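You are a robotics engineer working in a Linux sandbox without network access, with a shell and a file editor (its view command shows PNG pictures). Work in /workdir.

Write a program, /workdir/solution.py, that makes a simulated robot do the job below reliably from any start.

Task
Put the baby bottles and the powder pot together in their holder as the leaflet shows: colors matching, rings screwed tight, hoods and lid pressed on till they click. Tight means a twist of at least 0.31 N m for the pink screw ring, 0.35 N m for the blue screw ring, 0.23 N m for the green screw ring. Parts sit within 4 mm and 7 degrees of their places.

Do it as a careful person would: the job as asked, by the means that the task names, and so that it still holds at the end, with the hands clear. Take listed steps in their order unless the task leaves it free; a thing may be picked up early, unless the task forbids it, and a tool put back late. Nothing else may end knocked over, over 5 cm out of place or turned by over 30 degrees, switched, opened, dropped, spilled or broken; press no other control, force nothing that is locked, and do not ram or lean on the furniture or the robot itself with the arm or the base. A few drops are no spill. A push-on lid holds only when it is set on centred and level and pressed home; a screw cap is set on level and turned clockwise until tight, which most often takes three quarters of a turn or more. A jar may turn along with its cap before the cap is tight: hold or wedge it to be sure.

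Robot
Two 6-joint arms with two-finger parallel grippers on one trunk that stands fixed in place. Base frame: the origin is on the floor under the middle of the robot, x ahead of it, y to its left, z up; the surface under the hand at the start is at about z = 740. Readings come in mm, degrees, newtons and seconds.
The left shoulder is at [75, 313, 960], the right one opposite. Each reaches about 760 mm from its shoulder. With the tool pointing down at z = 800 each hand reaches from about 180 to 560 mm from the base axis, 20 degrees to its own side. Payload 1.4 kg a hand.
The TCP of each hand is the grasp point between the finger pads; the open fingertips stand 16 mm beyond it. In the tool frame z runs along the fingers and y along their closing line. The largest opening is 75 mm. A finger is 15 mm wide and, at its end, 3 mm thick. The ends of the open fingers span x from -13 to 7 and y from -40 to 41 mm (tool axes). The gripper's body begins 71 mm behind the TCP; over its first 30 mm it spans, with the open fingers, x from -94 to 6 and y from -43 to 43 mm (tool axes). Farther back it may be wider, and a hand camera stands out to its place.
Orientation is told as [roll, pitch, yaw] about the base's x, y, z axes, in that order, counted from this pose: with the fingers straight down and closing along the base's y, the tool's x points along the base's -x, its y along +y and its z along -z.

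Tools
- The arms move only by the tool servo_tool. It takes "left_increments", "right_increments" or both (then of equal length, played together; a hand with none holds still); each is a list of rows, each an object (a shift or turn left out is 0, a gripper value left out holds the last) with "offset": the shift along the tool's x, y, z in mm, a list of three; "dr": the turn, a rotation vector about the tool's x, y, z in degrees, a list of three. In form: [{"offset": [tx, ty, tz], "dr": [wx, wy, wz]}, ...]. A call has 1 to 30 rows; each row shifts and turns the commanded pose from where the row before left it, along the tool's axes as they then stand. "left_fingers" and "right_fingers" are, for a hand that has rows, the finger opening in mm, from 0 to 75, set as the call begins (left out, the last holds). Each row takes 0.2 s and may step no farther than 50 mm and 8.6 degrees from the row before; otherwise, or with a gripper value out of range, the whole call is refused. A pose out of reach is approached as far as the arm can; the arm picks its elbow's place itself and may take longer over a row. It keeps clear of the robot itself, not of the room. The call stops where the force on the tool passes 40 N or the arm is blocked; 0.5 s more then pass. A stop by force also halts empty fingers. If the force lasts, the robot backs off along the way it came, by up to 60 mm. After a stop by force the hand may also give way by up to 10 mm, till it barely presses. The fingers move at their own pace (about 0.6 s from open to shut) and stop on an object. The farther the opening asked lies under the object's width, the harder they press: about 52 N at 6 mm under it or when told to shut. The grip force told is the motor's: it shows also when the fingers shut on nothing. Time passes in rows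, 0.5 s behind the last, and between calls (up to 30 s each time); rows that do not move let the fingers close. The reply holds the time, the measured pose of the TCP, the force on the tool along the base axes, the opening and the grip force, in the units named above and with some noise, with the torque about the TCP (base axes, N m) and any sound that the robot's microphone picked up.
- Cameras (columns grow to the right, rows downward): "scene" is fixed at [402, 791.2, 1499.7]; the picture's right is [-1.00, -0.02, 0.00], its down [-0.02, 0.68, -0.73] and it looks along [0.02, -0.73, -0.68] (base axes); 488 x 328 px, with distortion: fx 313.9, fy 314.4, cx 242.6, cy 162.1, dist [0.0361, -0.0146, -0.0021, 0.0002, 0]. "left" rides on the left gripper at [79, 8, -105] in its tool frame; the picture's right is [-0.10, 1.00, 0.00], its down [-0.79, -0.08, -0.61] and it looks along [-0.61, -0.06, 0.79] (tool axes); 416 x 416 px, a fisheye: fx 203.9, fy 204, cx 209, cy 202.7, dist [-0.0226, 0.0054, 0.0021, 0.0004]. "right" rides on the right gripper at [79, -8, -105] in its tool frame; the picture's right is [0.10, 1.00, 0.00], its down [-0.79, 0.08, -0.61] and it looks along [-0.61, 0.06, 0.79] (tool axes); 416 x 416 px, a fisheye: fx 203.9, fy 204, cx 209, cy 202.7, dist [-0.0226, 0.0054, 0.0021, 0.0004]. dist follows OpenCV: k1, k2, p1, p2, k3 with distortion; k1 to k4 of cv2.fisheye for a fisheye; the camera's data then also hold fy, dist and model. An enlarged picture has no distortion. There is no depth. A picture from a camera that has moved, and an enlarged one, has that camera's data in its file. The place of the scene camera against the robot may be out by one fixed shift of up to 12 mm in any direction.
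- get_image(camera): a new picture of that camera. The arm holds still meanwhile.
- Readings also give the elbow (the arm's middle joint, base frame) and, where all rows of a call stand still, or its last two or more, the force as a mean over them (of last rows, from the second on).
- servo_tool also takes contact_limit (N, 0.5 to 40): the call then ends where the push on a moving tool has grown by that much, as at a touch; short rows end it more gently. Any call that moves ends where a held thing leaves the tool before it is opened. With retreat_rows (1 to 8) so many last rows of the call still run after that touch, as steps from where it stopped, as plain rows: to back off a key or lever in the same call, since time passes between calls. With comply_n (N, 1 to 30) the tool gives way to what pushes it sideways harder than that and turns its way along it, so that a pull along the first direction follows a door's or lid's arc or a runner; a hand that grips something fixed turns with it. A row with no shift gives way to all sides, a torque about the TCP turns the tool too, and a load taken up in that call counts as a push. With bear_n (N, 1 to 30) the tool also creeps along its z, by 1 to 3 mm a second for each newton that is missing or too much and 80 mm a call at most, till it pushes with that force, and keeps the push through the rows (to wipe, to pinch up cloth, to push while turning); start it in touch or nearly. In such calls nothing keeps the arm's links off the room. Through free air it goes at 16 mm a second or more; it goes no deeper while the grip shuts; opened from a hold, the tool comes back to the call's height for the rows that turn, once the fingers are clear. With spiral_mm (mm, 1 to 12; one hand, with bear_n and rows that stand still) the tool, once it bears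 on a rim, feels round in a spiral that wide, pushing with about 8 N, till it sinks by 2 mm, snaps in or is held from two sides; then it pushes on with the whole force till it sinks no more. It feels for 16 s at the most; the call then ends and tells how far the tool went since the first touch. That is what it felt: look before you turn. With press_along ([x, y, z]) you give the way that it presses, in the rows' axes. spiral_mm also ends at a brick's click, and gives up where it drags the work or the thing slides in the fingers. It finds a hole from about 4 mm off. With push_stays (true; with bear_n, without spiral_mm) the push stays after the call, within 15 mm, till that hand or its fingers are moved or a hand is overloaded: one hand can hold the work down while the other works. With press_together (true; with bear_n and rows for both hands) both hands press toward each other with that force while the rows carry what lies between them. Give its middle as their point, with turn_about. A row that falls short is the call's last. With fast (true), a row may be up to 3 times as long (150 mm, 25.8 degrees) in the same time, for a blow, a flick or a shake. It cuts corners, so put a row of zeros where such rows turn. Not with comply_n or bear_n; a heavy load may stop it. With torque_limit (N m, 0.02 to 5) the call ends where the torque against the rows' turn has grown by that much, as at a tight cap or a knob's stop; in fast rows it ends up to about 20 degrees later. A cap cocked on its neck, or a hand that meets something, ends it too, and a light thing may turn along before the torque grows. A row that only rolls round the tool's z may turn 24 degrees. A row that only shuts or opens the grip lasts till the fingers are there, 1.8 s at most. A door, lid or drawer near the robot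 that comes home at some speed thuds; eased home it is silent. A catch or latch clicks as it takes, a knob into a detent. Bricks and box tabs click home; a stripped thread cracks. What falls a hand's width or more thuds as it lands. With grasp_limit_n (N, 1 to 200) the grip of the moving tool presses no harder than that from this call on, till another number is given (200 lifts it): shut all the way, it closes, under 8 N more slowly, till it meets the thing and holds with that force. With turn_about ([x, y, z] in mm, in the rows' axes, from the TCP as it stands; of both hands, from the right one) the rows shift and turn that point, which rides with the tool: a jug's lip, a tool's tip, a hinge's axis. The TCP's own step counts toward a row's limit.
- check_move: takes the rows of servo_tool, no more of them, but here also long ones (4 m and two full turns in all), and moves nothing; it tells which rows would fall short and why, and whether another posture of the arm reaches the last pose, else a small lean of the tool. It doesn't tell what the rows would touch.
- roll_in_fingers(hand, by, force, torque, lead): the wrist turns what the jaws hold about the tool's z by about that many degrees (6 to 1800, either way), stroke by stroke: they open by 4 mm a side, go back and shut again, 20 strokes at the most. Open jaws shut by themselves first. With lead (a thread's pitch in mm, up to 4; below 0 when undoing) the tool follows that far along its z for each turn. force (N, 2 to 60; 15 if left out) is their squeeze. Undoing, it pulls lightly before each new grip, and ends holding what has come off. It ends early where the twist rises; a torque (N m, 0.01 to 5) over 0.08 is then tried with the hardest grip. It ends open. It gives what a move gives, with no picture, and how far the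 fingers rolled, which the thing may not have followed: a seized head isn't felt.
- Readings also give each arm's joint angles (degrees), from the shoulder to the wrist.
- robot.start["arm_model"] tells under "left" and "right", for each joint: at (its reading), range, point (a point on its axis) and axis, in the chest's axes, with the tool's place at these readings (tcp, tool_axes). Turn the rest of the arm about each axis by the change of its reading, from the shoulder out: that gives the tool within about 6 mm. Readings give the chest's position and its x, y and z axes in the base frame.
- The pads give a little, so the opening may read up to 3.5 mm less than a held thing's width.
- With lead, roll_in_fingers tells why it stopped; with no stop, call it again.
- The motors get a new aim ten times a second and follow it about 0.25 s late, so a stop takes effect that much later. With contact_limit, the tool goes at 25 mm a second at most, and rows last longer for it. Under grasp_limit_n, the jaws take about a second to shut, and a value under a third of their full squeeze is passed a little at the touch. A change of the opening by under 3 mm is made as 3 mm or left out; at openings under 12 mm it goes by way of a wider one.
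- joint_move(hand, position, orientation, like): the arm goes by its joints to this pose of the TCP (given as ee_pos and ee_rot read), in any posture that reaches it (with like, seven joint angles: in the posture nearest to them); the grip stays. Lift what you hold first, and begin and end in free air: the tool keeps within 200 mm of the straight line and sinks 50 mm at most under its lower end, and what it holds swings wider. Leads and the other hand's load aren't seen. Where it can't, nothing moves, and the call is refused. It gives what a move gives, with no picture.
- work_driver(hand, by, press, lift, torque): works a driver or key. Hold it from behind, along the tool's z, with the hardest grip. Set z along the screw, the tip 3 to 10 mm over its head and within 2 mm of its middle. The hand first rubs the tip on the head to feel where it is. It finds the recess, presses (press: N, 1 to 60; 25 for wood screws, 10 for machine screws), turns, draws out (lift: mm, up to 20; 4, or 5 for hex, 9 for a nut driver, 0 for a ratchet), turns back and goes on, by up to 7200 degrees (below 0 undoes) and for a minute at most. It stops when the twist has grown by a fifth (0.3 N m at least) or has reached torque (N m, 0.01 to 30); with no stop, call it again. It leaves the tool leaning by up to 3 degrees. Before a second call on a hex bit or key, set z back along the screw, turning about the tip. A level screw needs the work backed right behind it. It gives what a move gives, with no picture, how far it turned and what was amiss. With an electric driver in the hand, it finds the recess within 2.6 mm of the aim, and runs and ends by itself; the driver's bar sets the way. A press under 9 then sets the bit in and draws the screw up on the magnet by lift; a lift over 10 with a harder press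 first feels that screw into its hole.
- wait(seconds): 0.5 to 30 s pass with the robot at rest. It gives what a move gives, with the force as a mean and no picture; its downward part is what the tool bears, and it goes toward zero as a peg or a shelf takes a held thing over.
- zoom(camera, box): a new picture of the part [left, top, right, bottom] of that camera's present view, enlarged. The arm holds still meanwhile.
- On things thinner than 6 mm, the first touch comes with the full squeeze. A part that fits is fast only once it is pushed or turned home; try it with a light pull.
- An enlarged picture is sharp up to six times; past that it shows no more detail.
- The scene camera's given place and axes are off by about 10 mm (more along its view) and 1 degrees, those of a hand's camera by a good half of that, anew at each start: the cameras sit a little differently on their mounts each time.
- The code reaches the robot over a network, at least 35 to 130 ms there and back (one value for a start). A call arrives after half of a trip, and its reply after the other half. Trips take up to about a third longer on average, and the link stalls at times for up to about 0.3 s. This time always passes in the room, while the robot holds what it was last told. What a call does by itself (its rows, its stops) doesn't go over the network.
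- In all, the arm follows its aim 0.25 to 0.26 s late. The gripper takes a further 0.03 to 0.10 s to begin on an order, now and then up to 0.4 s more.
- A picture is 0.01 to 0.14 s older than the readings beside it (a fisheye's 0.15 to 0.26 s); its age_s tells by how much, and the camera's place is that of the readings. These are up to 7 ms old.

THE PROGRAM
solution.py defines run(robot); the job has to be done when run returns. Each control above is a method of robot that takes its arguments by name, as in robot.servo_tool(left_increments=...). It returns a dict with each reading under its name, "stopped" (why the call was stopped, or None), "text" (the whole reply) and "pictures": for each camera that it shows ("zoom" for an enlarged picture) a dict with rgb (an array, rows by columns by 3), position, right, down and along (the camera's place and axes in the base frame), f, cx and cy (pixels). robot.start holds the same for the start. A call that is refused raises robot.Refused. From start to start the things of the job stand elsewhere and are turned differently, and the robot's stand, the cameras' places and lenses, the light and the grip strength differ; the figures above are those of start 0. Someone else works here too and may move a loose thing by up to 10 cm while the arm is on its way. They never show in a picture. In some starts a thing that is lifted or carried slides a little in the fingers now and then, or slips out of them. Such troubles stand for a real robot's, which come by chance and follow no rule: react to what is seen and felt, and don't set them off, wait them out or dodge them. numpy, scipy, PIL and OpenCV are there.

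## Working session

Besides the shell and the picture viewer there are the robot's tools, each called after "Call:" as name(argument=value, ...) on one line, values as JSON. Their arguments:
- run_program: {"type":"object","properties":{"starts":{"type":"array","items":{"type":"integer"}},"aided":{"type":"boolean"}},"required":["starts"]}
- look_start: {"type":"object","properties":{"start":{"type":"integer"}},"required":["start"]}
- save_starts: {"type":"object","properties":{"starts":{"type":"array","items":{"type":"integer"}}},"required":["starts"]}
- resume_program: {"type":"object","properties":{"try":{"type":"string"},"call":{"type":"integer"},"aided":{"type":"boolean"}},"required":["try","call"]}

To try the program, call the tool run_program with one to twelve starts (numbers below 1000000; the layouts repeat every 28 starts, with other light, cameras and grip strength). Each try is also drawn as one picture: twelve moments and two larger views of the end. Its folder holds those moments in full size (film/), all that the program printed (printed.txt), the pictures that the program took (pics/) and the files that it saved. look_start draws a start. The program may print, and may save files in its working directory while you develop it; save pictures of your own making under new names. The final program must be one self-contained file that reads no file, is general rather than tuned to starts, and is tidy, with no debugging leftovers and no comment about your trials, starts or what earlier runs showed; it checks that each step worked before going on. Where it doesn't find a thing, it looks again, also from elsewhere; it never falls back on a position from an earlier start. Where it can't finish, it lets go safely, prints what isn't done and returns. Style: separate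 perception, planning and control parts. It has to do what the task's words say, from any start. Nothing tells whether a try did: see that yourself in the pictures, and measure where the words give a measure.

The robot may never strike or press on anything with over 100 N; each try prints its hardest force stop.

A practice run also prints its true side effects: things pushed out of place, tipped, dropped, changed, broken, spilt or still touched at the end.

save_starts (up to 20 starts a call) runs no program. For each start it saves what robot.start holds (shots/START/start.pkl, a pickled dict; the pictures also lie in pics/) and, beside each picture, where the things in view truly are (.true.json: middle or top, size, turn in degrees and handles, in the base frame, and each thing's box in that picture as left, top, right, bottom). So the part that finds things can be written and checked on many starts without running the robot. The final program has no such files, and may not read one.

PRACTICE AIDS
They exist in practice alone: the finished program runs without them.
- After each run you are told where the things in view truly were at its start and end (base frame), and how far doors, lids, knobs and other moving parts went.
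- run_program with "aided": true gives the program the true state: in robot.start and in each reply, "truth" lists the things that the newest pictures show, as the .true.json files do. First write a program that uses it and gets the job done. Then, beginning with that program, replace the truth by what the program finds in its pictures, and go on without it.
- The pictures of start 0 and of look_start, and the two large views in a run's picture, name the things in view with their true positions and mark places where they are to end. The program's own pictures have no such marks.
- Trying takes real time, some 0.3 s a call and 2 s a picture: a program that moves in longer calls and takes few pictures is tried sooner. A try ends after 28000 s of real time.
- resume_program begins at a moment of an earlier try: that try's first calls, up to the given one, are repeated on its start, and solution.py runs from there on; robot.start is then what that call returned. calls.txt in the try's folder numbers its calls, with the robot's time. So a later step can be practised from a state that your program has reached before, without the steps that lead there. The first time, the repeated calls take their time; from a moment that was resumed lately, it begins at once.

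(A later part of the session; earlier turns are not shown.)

View /workdir/view/a.png

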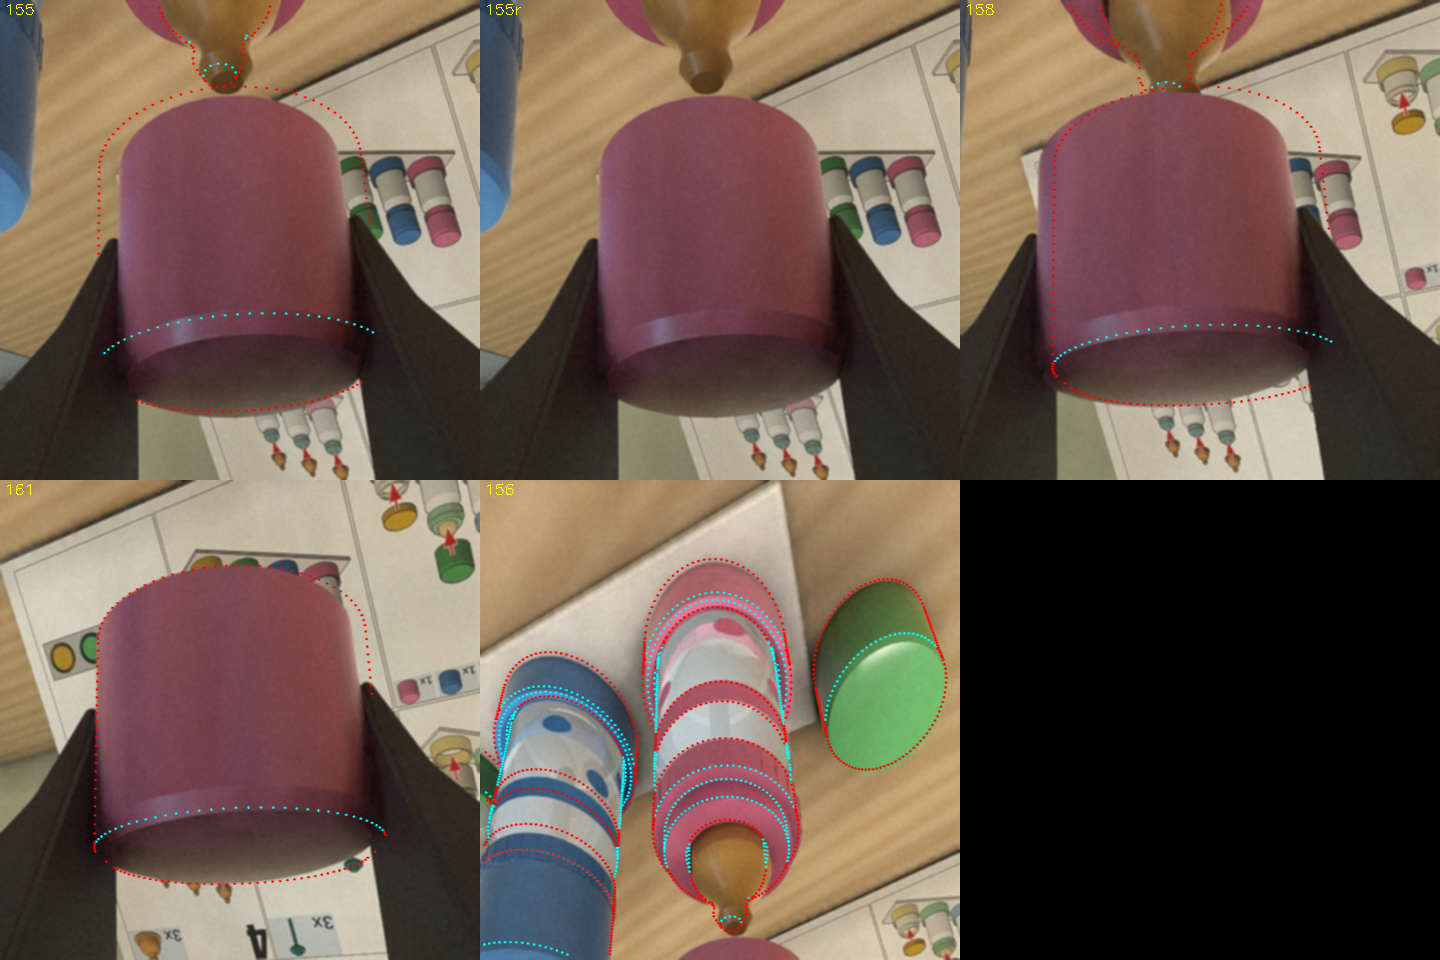

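```bash
cd /workdir && wc -l src/*.py && cat src/j_job.py
```

```text
   205 src/a_geometry.py
   250 src/b_models.py
   287 src/c_vision.py
    93 src/d_calibration.py
   208 src/e_search.py
   119 src/f_room.py
   133 src/g_closeup.py
   454 src/h_plan.py
   211 src/i_control.py
   534 src/j_job.py
  2494 total


# =============================================================================
# The job
# =============================================================================

# Where a hand looks from in a survey: its bearing and reach from the arm's base, its height, lean and roll.
SURVEY = ((0, 260, 1000, 8, 0), (20, 250, 1000, 8, 70), (35, 300, 1015, 14, 0), (22, 470, 1025, 24, -70),
          (15, 470, 1025, 24, 80), (0, 460, 1025, 20, 0), (-15, 470, 1025, 24, -80), (-22, 470, 1025, 24, 70),
          (-35, 300, 1015, 14, 0), (-20, 250, 1000, 8, -70))
FINGER_REGION = [95, 115, 325, 345]
TIGHT = {"pink": 0.31, "blue": 0.35, "green": 0.23}
TORQUE_MARGIN = 0.25  # for the joints' friction, which shows in the reading
PUSH_ON = ("hood", "lid")
SOFT = ("teat", "hood")
ATTEMPTS = 5
MOST_STEPS = 110


def survey_joints(hand, bearing, reach, height, lean, roll):
    position = flat(arm_base(hand)) + reach * direction(bearing) + height * Z
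    return inverse_kinematics(hand, pose(position, tool_rotation(bearing, lean) @ about(2, roll)))


def parking_pose(hand):
    return pose([230.0, 470.0 * SIDE[hand], 1000.0], tool_rotation(35.0 * SIDE[hand], 0.0))


def attempt(action, *arguments):
    try:
        action(*arguments)
    except Mishap as mishap:
        print(f"{action.__name__.replace('_', ' ')}: {mishap}")


class Job:
    """Takes the leaflet's steps one by one, and looks at or feels the outcome of each.

    fast holds the rings that are tight and the hoods and lid that have clicked. unsure is set when things
    may lie elsewhere than is known; doubted are parts that may no longer be on their stacks.
    """

    def __init__(self, robot):
        self.body = Body(robot)
        self.arms = self.body.arms
        self.parts, self.doubted, self.fast = [], [], set()
        self.planner = self.hold = None
        self.failures, self.hops = Counter(), Counter()
        self.surveys, self.unsure, self.holder_set = 0, False, False

    # ----- Looking -----

    def fit_cameras(self):
        """Finds how the cameras sit on the hands, from pictures of the fingers."""
        self.body.move({hand: [survey_joints(hand, *SURVEY[0])] for hand in SIDE})
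        shots = {hand: [] for hand in SIDE}
        for opening in (WIDEST, 24.0):
            self.body.play(dict.fromkeys(SIDE, 3 * [pose()]), left_fingers=opening, right_fingers=opening)
            for hand, arm in self.arms.items():
                shots[hand].append((arm.enlarged(FINGER_REGION), arm.opening))
        for hand, arm in self.arms.items():
            arm.model.mount = fit_mount(arm.model.mount, shots[hand])

    def survey(self):
        """Wide pictures of the whole table, from other places each time."""
        pictures, swing, way = [], 5.0 * (self.surveys % 3 - 3 * (self.surveys % 3 == 2)), (-1) ** self.surveys
        self.surveys += 1
        for bearing, reach, height, lean, roll in SURVEY:
            routes = {hand: [survey_joints(hand, bearing + swing, reach, height, lean, way * roll)] for hand in SIDE}
            if self.body.move(routes, left_fingers=4, right_fingers=4) not in (None, FELL_SHORT):
                raise Mishap("an arm was stopped while looking round")
            pictures += [arm.picture() for arm in self.arms.values()]
        return pictures

    def take_stock(self):
        pictures = [Picture(self.body.reply["pictures"][hand], arm) for hand, arm in self.arms.items()]
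        self.fit_cameras()
        for picture in pictures:
            picture.locate()
        while lacking(self.parts) and self.surveys < 2 or not self.parts and self.surveys < 4:
            pictures += self.survey()
            found = take_stock(pictures)
            self.parts[:] = found if any(part.kind == "well" for part in found) else []
        if not self.parts:
            raise Mishap("the holder was not found")
        for part in self.parts:
            part.pose = grounded(part)
        models = {hand: arm.model for hand, arm in self.arms.items()}
        self.planner = Planner(models, Room(pictures, self.parts), self.parts)

    def look_round(self):
        """Looks over the whole table again for parts that have moved or fallen."""
        for arm in self.arms.values():
            self.park(arm)
        pictures = self.survey()
        for picture in pictures:
            review(picture, self.parts, [])
        for part in [p for p in self.parts if p.loose]:
            if len(cross_check(pictures, [part], self.planner.others(part))) < 2:
                self.parts.remove(part)
        known = [part for part in self.parts if part not in self.doubted]
        for part in seek(pictures, lacking(known), known, True):
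            if any(length(flat(p.centre - part.centre)) < 20 for p in self.doubted):
                continue
            if (part.kind, part.colour) not in lacking(self.parts):
                self.parts.remove(next(p for p in self.doubted if p.name == part.name and p in self.parts))
            self.parts.append(part.at(grounded(part)))
        self.unsure, self.doubted = False, []

    def glance(self, arm):
        """Follows what has moved within the hand's view; tells how far the holder has."""
        carried = self.carried()
        before = np.array([well.foot for well in self.planner.wells])
        review(arm.picture(), self.parts, carried)
        moved = length(np.array([well.foot for well in self.planner.wells]) - before).max()
        self.holder_set &= moved < 30
        return moved

    def carried(self):
        """The parts in the hand, with their poses brought up to date."""
        if self.hold is None:
            return []
        load = self.planner.moving_with(self.hold.part)
        shift_all(load, self.arms[self.hold.hand].tool @ self.hold.inside @ inverse(self.hold.part.pose))
        return load

    def look_at(self, arm, part):
        """The part as it is seen from close by."""
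        sighting = judge(arm.close_up([part], 16), part, 12.0, self.planner.others(part), 2.0)
        if sighting.score < 0.35:
            self.unsure = True
            raise Mishap("it is not where it was seen before")
        return sighting.part

    def look_at_held(self, arm):
        hold = self.hold
        self.carried()
        found, score = fit_held(arm.close_up([hold.part], 12), hold.part, self.planner.others(hold.part))
        if score > 0.3:
            hold.inside = inverse(arm.tool) @ found.pose

    def look_at_stack(self, arm, stack):
        """Where a stack's foot would be under its top, as that is seen from close by; None if it is not seen."""
        self.carried()
        bare = stack[-1].kind in ("well", "bottle")
        shown = stack if bare else stack[1:]
        picture, others = arm.close_up(shown, 12), self.planner.others(*shown)
        fit = fit_parts(picture, shown, 10.0, (10, 10, 2.0), 0.0 if bare else (1.5, 1.5, 0), others)
        top = shown[-1].at(fit.motion @ shown[-1].pose)
        there = fit.quality > 0.25 and (bare or overlap(picture, top, others) > 0.3)
        return stack[0].foot + top.centre - shown[-1].centre if there else None

    def doubt(self, stack):
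        self.unsure, self.doubted = True, stack[1:]
        return Mishap(f"the {stack[-1].name} is not where it was seen before")

    # ----- Moving -----

    def park(self, arm):
        if length((arm.tool - parking_pose(arm.hand))[:3, 3]) > 25:
            self.follow(arm, parking_pose(arm.hand), arm.opening)

    def travel(self, arm, tool, opening=None):
        """Takes the tool through the air to a pose, with the other arm out of the way."""
        for other in self.arms.values():
            if other is not arm:
                self.park(other)
        self.follow(arm, tool, opening)

    def follow(self, arm, tool, opening):
        hold = self.hold if self.hold and self.hold.hand == arm.hand else None
        obstacles = self.planner.others(*self.carried()) if hold else self.parts
        upright = hold.inside[:3, 2] if hold and hold.part.axis[2] > 0.9 and hold.part.kind != "vent" else None
        route = self.planner.route(arm.hand, arm.q, arm.model.joints(tool), max(opening or 0, arm.opening), obstacles,
                                   hold.skin if hold else np.zeros((0, 3)), upright)
        fingers = {} if hold else {arm.hand + "_fingers": float(np.clip(opening, 0, WIDEST))}
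        self.check(arm, arm.move(route, 30.0 if hold else 42.0, **fingers))

    def check(self, arm, stopped=None):
        """Makes sure that a move has met nothing and that the hand still holds what it held."""
        if self.hold and self.hold.hand == arm.hand and arm.opening < 0.5 * self.hold.handling.width:
            self.carried()
            self.hold.part.pose = self.hold.origin
            self.hold, self.unsure = None, True
            raise Mishap("it slipped out of the fingers")
        if stopped:
            self.unsure = True
            raise Mishap(f"the {arm.hand} arm was stopped")

    def rise(self, arm, height, **options):
        """Takes the tool straight up or down, as far as the arm reaches."""
        tools = shifted(arm.tool, np.linspace(0, height, 6)[:, None] * Z)
        reached = np.flatnonzero(joint_room(arm.model.joints(tools)) > -1)
        if len(reached) and reached[-1]:
            stopped = arm.line(tools[reached[-1]], **options)
            self.check(arm, None if options else stopped)

    def release(self, arm, height):
        opening = self.hold.handling.opening
        self.hold = None
        arm.open(opening)
        self.rise(arm, height)

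    # ----- Taking and setting down -----

    def take(self, arm, carry):
        """Grips a part and lifts it. Tells False, with nothing touched, if things have moved since the plan."""
        part, handling, height = carry.part, carry.handling, approach_height(carry.part)
        planned = part.frame @ carry.grasp
        self.travel(arm, shifted(planned, height * Z), handling.opening)
        self.glance(arm)
        if length((part.frame @ carry.grasp - planned)[:3, 3]) > 30:
            return False
        seen = self.look_at(arm, part)
        shift_all(self.planner.moving_with(part), grounded(seen) @ inverse(part.pose))
        if not self.planner.still_fits(carry):
            return False
        tool = seen.frame @ carry.grasp
        self.check(arm, arm.line(shifted(tool, 0.7 * height * Z), tool, speed=14.0))
        if length((arm.tool - tool)[:3, 3]) > 7:
            raise Mishap("the hand does not get to it")
        arm.centre(np.zeros(3), tool[:3, 3], 1.8)
        arm.shut(handling.force)
        if abs(arm.opening - handling.width) > (8 if part.kind in SOFT else 4):
            arm.open(handling.opening)
            self.rise(arm, height)
            raise Mishap("the fingers did not get hold of it")
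        inside = inverse(arm.tool) @ seen.frame
        inside = shifted(inside, -(inverse(arm.tool) @ tool)[1, 3] * Y)
        self.hold = Hold(arm.hand, part, handling, inside, inside, part.pose)
        self.rise(arm, height)
        return True

    def lay_down(self, arm, end):
        """Puts what the hand holds on the table."""
        hold = self.hold
        self.check(arm, arm.line(shifted(end, 25 * Z), shifted(end, 2.5 * Z), speed=12.0))
        if hold.handling.force > 24:
            arm.bear(4, 4 * [pose()])
        rest = hold.part.at(arm.tool @ hold.inside)
        rest.pose = shifted(rest.frame, (TABLE - rest.at(rest.frame).skin[:, 2].min()) * Z)
        shift_all(self.carried(), rest.pose @ inverse(hold.part.pose))
        self.release(arm, approach_height(rest))

    def relay(self, arm, goal):
        """Brings what the hand holds to a resting place."""
        for look in (True, False):
            end = self.planner.stance(self.hold, goal, arm.tool)
            if end is None:
                raise Mishap("there is no room to put it down")
            if look:
                self.travel(arm, shifted(end, 45 * Z))
                self.glance(arm)
                if goal.kind != "well":
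                    self.look_at_held(arm)
        self.travel(arm, shifted(end, 40 * Z))
        self.lay_down(arm, end)

    def seat_stance(self, arm, well):
        end = self.planner.stance(self.hold, self.hold.part.seated(well), arm.tool)
        if end is None:
            raise Mishap("its place can't be reached")
        return end

    def sight_seat(self, arm, well):
        """Looks at the held part and at its stack; tells the tool's pose at the seat and the seat's place."""
        hold, stack, tried = self.hold, self.planner.stack(well), []
        for _ in range(4):
            hover = shifted(self.seat_stance(arm, well), hold.handling.lift * Z)
            tried.append(self.planner.viewpoint(hold, hover, stack[-1], tried))
            self.travel(arm, tried[-1])
            if self.glance(arm) > 25:
                continue
            self.look_at_held(arm)
            foot = self.look_at_stack(arm, stack)
            if foot is not None:
                end = shifted(self.seat_stance(arm, well), foot - well.foot)
                return end, apply(end, hold.inside[:3, 3])
        raise self.doubt(stack)

    def lower_on(self, arm, end, seat):
        """Lowers the held part onto its seat; tells if it has got there."""
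        hold, handling, kind = self.hold, self.hold.handling, self.hold.part.kind
        self.travel(arm, shifted(end, handling.lift * Z))
        self.check(arm, arm.line(shifted(end, handling.gate * Z), speed=10.0))
        arm.centre(apply(hold.inside, hold.part.shape.centre * (kind == "vent")), seat, 1.0)
        touch = kind not in ("vent", "teat")
        arm.line(shifted(end, (1.0 + touch) * Z), speed=6.0, contact_limit=16)
        self.check(arm)
        if touch:
            arm.bear(5, 6 * [pose()])
            if (arm.tool @ hold.inside)[2, 3] > seat[2] + 4:
                arm.bear(8, 4 * [pose()], spiral_mm=4)
        else:
            self.look_at_held(arm)
        there = arm.tool @ hold.inside
        return there[2, 3] - seat[2] < handling.leeway and angle_between(there[:3, 2], Z) < 12

    def clicked(self, heard):
        """Whether there has been a click since that many sounds were heard."""
        return any("snap" in sound or "click" in sound for sound in self.body.sounds[heard:])

    def press(self, arm, heard):
        """Presses down ever harder, till there is a click; tells if there was one."""
        for force in (16, 24, 30, 30):
            if not self.clicked(heard):
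                arm.bear(force, 9 * [pose()])
        return self.clicked(heard)

    def seat(self, arm, well):
        """Sets what the hand holds in its place, and presses it home if it is a hood or the lid."""
        part, lift, heard = self.hold.part, self.hold.handling.lift, len(self.body.sounds)
        for _ in range(3):
            end, seat = self.sight_seat(arm, well)
            if self.lower_on(arm, end, seat) or part.kind in PUSH_ON and self.clicked(heard):
                break
            self.rise(arm, lift)
        else:
            raise Mishap("it does not go into its place")
        if part.kind in PUSH_ON and self.press(arm, heard):
            self.fast.add(part)
        part.pose, part.well = part.seated(well).pose, well
        self.release(arm, max(lift, 50.0))
        if part not in self.fast:
            self.inspect(arm, part, seat - HANDLING["vent"].early * (part.kind == "vent") * Z)

    def inspect(self, arm, part, seat):
        """Makes sure that a part sits on its seat; one that does not counts as loose again."""
        expected = part.at(pose(seat))
        found, score = fit_seated(arm.close_up([expected], 16), expected, self.planner.others(part))
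        miss = (found.centre - expected.centre) / (2.0 if part.kind == "vent" else 1.0)
        askew = angle_between(found.axis, Z) > (16 if part.kind == "vent" else 8)
        if score > 0.35 and length(flat(miss)) < 6 and miss[2] < HANDLING[part.kind].leeway + 2 and not askew:
            return
        self.hops[part] += 1
        part.pose, part.well = shifted(found.pose, flat(part.foot - seat)), None
        self.unsure |= score < 0.35
        raise Mishap("it does not sit right")

    def carry(self, carry):
        arm = self.arms[carry.hand]
        if not self.take(arm, carry):
            self.failures[carry.part.name] += 0.4
        elif carry.goal.well:
            self.seat(arm, carry.goal.well)
        else:
            self.hops[carry.part] += 1
            self.relay(arm, carry.goal)
            self.holder_set |= carry.part.kind == "well"

    # ----- Screwing and pressing -----

    def screw(self, arm, stroke):
        """One stroke: grips the ring and turns it under a push."""
        arm.shut(HANDLING["ring"].force)
        steps, _ = arm.steps(arm.model.joints(stroke[1:]), 47.0)
        self.check(arm, arm.bear(16, 4 * [pose()] + steps))
        arm.open(HANDLING["ring"].opening)

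    def twist(self, arm, ring, axis, lean):
        """Leans the bottle till it jams in its well and twists the ring; tells if that took the torque asked for."""
        arm.shut(59)
        upright = arm.tool
        foot, own_axis = apply(inverse(upright), ring.well.foot), upright[2, :3]
        arm.bear(20, 10 * [pose()])
        stopped = arm.swing(lean * axis @ upright[:3, :3], foot)
        wanted, turned_by, torques = TIGHT[ring.colour] + TORQUE_MARGIN, 0.0, [0.0, 0.0]
        while min(torques[-2:]) < wanted and turned_by < TWIST and not stopped:
            step = np.clip((wanted - torques[-1]) / 0.06, 1.5, 6.0)
            stopped = arm.swing(-step * own_axis, foot)
            turned_by += step
            torques.append(arm.torque(own_axis))
        arm.relax()
        spin = turn_vector(upright[:3, :3].T @ arm.tool[:3, :3]) @ own_axis
        arm.line(upright @ turned(pose(), turn(spin * own_axis), foot), speed=10.0)
        arm.open(HANDLING["ring"].opening)
        return min(torques[-2:]) >= wanted

    def tighten(self, ring):
        hand, stroke, *_ = self.planner.stroke(ring)
        arm, handling = self.arms[hand], HANDLING["ring"]
        self.travel(arm, shifted(stroke[0], handling.lift * Z), handling.opening)
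        if self.glance(arm) > 20:
            return
        seen, score = fit_tilted(arm.close_up([ring], 12), ring.at(shifted(ring.pose, 4 * Z)),
                                 self.planner.others(ring), 10.0, (10, 10, 3), 0.0)
        if score < 0.35:
            raise self.doubt(self.planner.stack(ring.well))
        _, stroke, grip, axis = self.planner.stroke(ring, [hand])
        stroke, grip = (shifted(tool, flat(seen.foot - ring.foot)) for tool in (stroke, grip))
        self.travel(arm, shifted(stroke[0], handling.lift * Z), handling.opening)
        self.check(arm, arm.line(stroke[0], speed=14.0))
        for count in range(int(np.ceil(700 / (10 * len(stroke) - 10)))):
            if count:
                self.check(arm, arm.move(arm.model.joints(stroke[::-1]), 47.0))
            self.screw(arm, stroke)
        self.rise(arm, handling.lift)
        self.travel(arm, shifted(grip, handling.lift * Z), handling.opening)
        self.check(arm, arm.line(grip, speed=14.0))
        if self.twist(arm, ring, axis, WEDGE + min(self.failures[ring.name], 2)):
            self.fast.add(ring)
        self.rise(arm, handling.lift)
        if ring not in self.fast:
            raise Mishap("it does not get tight")

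    def press_home(self, part):
        """Presses on the top of a hood or lid that has not clicked yet; if that fails, it is to be set on anew."""
        hand, tool = self.planner.touch(part)
        arm, heard = self.arms[hand], len(self.body.sounds)
        self.travel(arm, shifted(tool, 40 * Z), 0.0)
        if self.glance(arm) > 20:
            return
        seat = self.look_at_stack(arm, [part.well, part])
        if seat is None:
            raise self.doubt([part.well, part])
        tool = shifted(self.planner.touch(part)[1], flat(seat - part.well.foot))
        self.check(arm, arm.line(shifted(tool, 6 * Z), speed=12.0))
        clicked = self.press(arm, heard)
        self.rise(arm, 40.0)
        if not clicked:
            part.well = None
            raise Mishap("it does not click")
        self.fast.add(part)

    # ----- The steps in their order -----

    def done(self, part):
        return not part.loose and (part in self.fast or part.kind not in PUSH_ON + ("ring",))

    def next_part(self):
        """The first part in the leaflet's order that is not done and whose stack is ready for it."""
        ready = []
        for part in self.parts:
            if self.done(part) or self.failures[part.name] >= ATTEMPTS * KIT.count((part.kind, part.colour)):
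                continue
            well = part.well or self.planner.well_for(part)
            below = [p for p in self.planner.stack(well)[1:] if p is not part and self.done(p)]
            if len(below) == STACKS[well.colour].index(part.kind):
                ready.append(part)
        return min(ready, default=None,
                   key=lambda p: (STEPS.index(p.kind), p.loose, -self.hops[p], strain(p.centre).min()))

    def prepare(self):
        """The carry that has to come before the holder is filled, if there is one."""
        if any(part.well for part in self.parts) or self.failures["holder"] >= ATTEMPTS:
            self.planner.site = self.planner.wells
            return None
        carry = None if self.holder_set else self.planner.holder_carry()
        if carry is None:
            self.holder_set, self.planner.site = True, self.planner.wells
        return carry or self.planner.rescue()

    def step(self):
        """Takes the next step; tells False when there is none left."""
        name = "holder"
        for arm in self.arms.values():
            arm.command = None
        try:
            if self.unsure:
                self.look_round()
            carry = self.prepare()
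            if carry is None:
                part = self.next_part()
                if part is None:
                    self.unsure = bool(lacking(self.parts)) and self.surveys < 6
                    return self.unsure
                name = part.name
                if not part.loose:
                    (self.tighten if part.kind == "ring" else self.press_home)(part)
                    return True
                carry = self.planner.next_carry(part, self.hops[part])
            self.carry(carry)
        except Mishap as mishap:
            print(f"{name}: {mishap}")
            self.failures[name] += 1
            self.let_go()
        return True

    def put_away(self, arm):
        end = self.planner.refuge(self.hold, arm.tool)
        if end is None:
            raise Mishap("there is no room to put it down")
        self.travel(arm, shifted(end, 40 * Z))
        self.lay_down(arm, end)

    def put_aside(self, arm):
        """Takes what the hand holds, as it hangs there, over a free place and lowers it."""
        self.carried()
        for ways in itertools.islice(self.planner.resting_places(self.hold.part), 40):
            tool = shifted(arm.tool, flat(ways[0].centre - self.hold.part.centre)) if ways else None
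            if ways and joint_room(arm.model.joints(tool)) > 5:
                self.travel(arm, tool)
                break
        self.put_down_here(arm)

    def put_down_here(self, arm):
        """Lowers what the hand holds till it touches something."""
        self.rise(arm, TABLE - min(part.skin[:, 2].min() for part in self.carried()), contact_limit=8)
        self.unsure = True
        self.release(arm, 60.0)

    def withdraw(self, arm):
        self.hold = None
        if arm.tool[2, 3] < TABLE + 190:
            if arm.reading("grasp_force") > 2:
                arm.open(min(arm.opening + 14, WIDEST))
            self.rise(arm, 55.0)

    def let_go(self):
        """Puts down whatever a hand holds and takes the hands clear of the parts."""
        for remedy in (self.put_away, self.put_aside, self.put_down_here):
            if self.hold:
                attempt(remedy, self.arms[self.hold.hand])
        for arm in self.arms.values():
            attempt(self.withdraw, arm)

    def assemble(self):
        self.take_stock()
        for _ in range(MOST_STEPS):
            if not self.step():
                break
        for arm in self.arms.values():
            attempt(self.park, arm)

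    def report(self):
        undone = [f"{colour} {kind} (not found)" for kind, colour in lacking(self.parts)]
        undone += [part.name for part in self.parts if not self.done(part)]
        print("Not done: " + ", ".join(undone) if undone else "All parts are in their places, tight and clicked.")


def run(robot):
    job = Job(robot)
    attempt(job.assemble)
    job.report()
```

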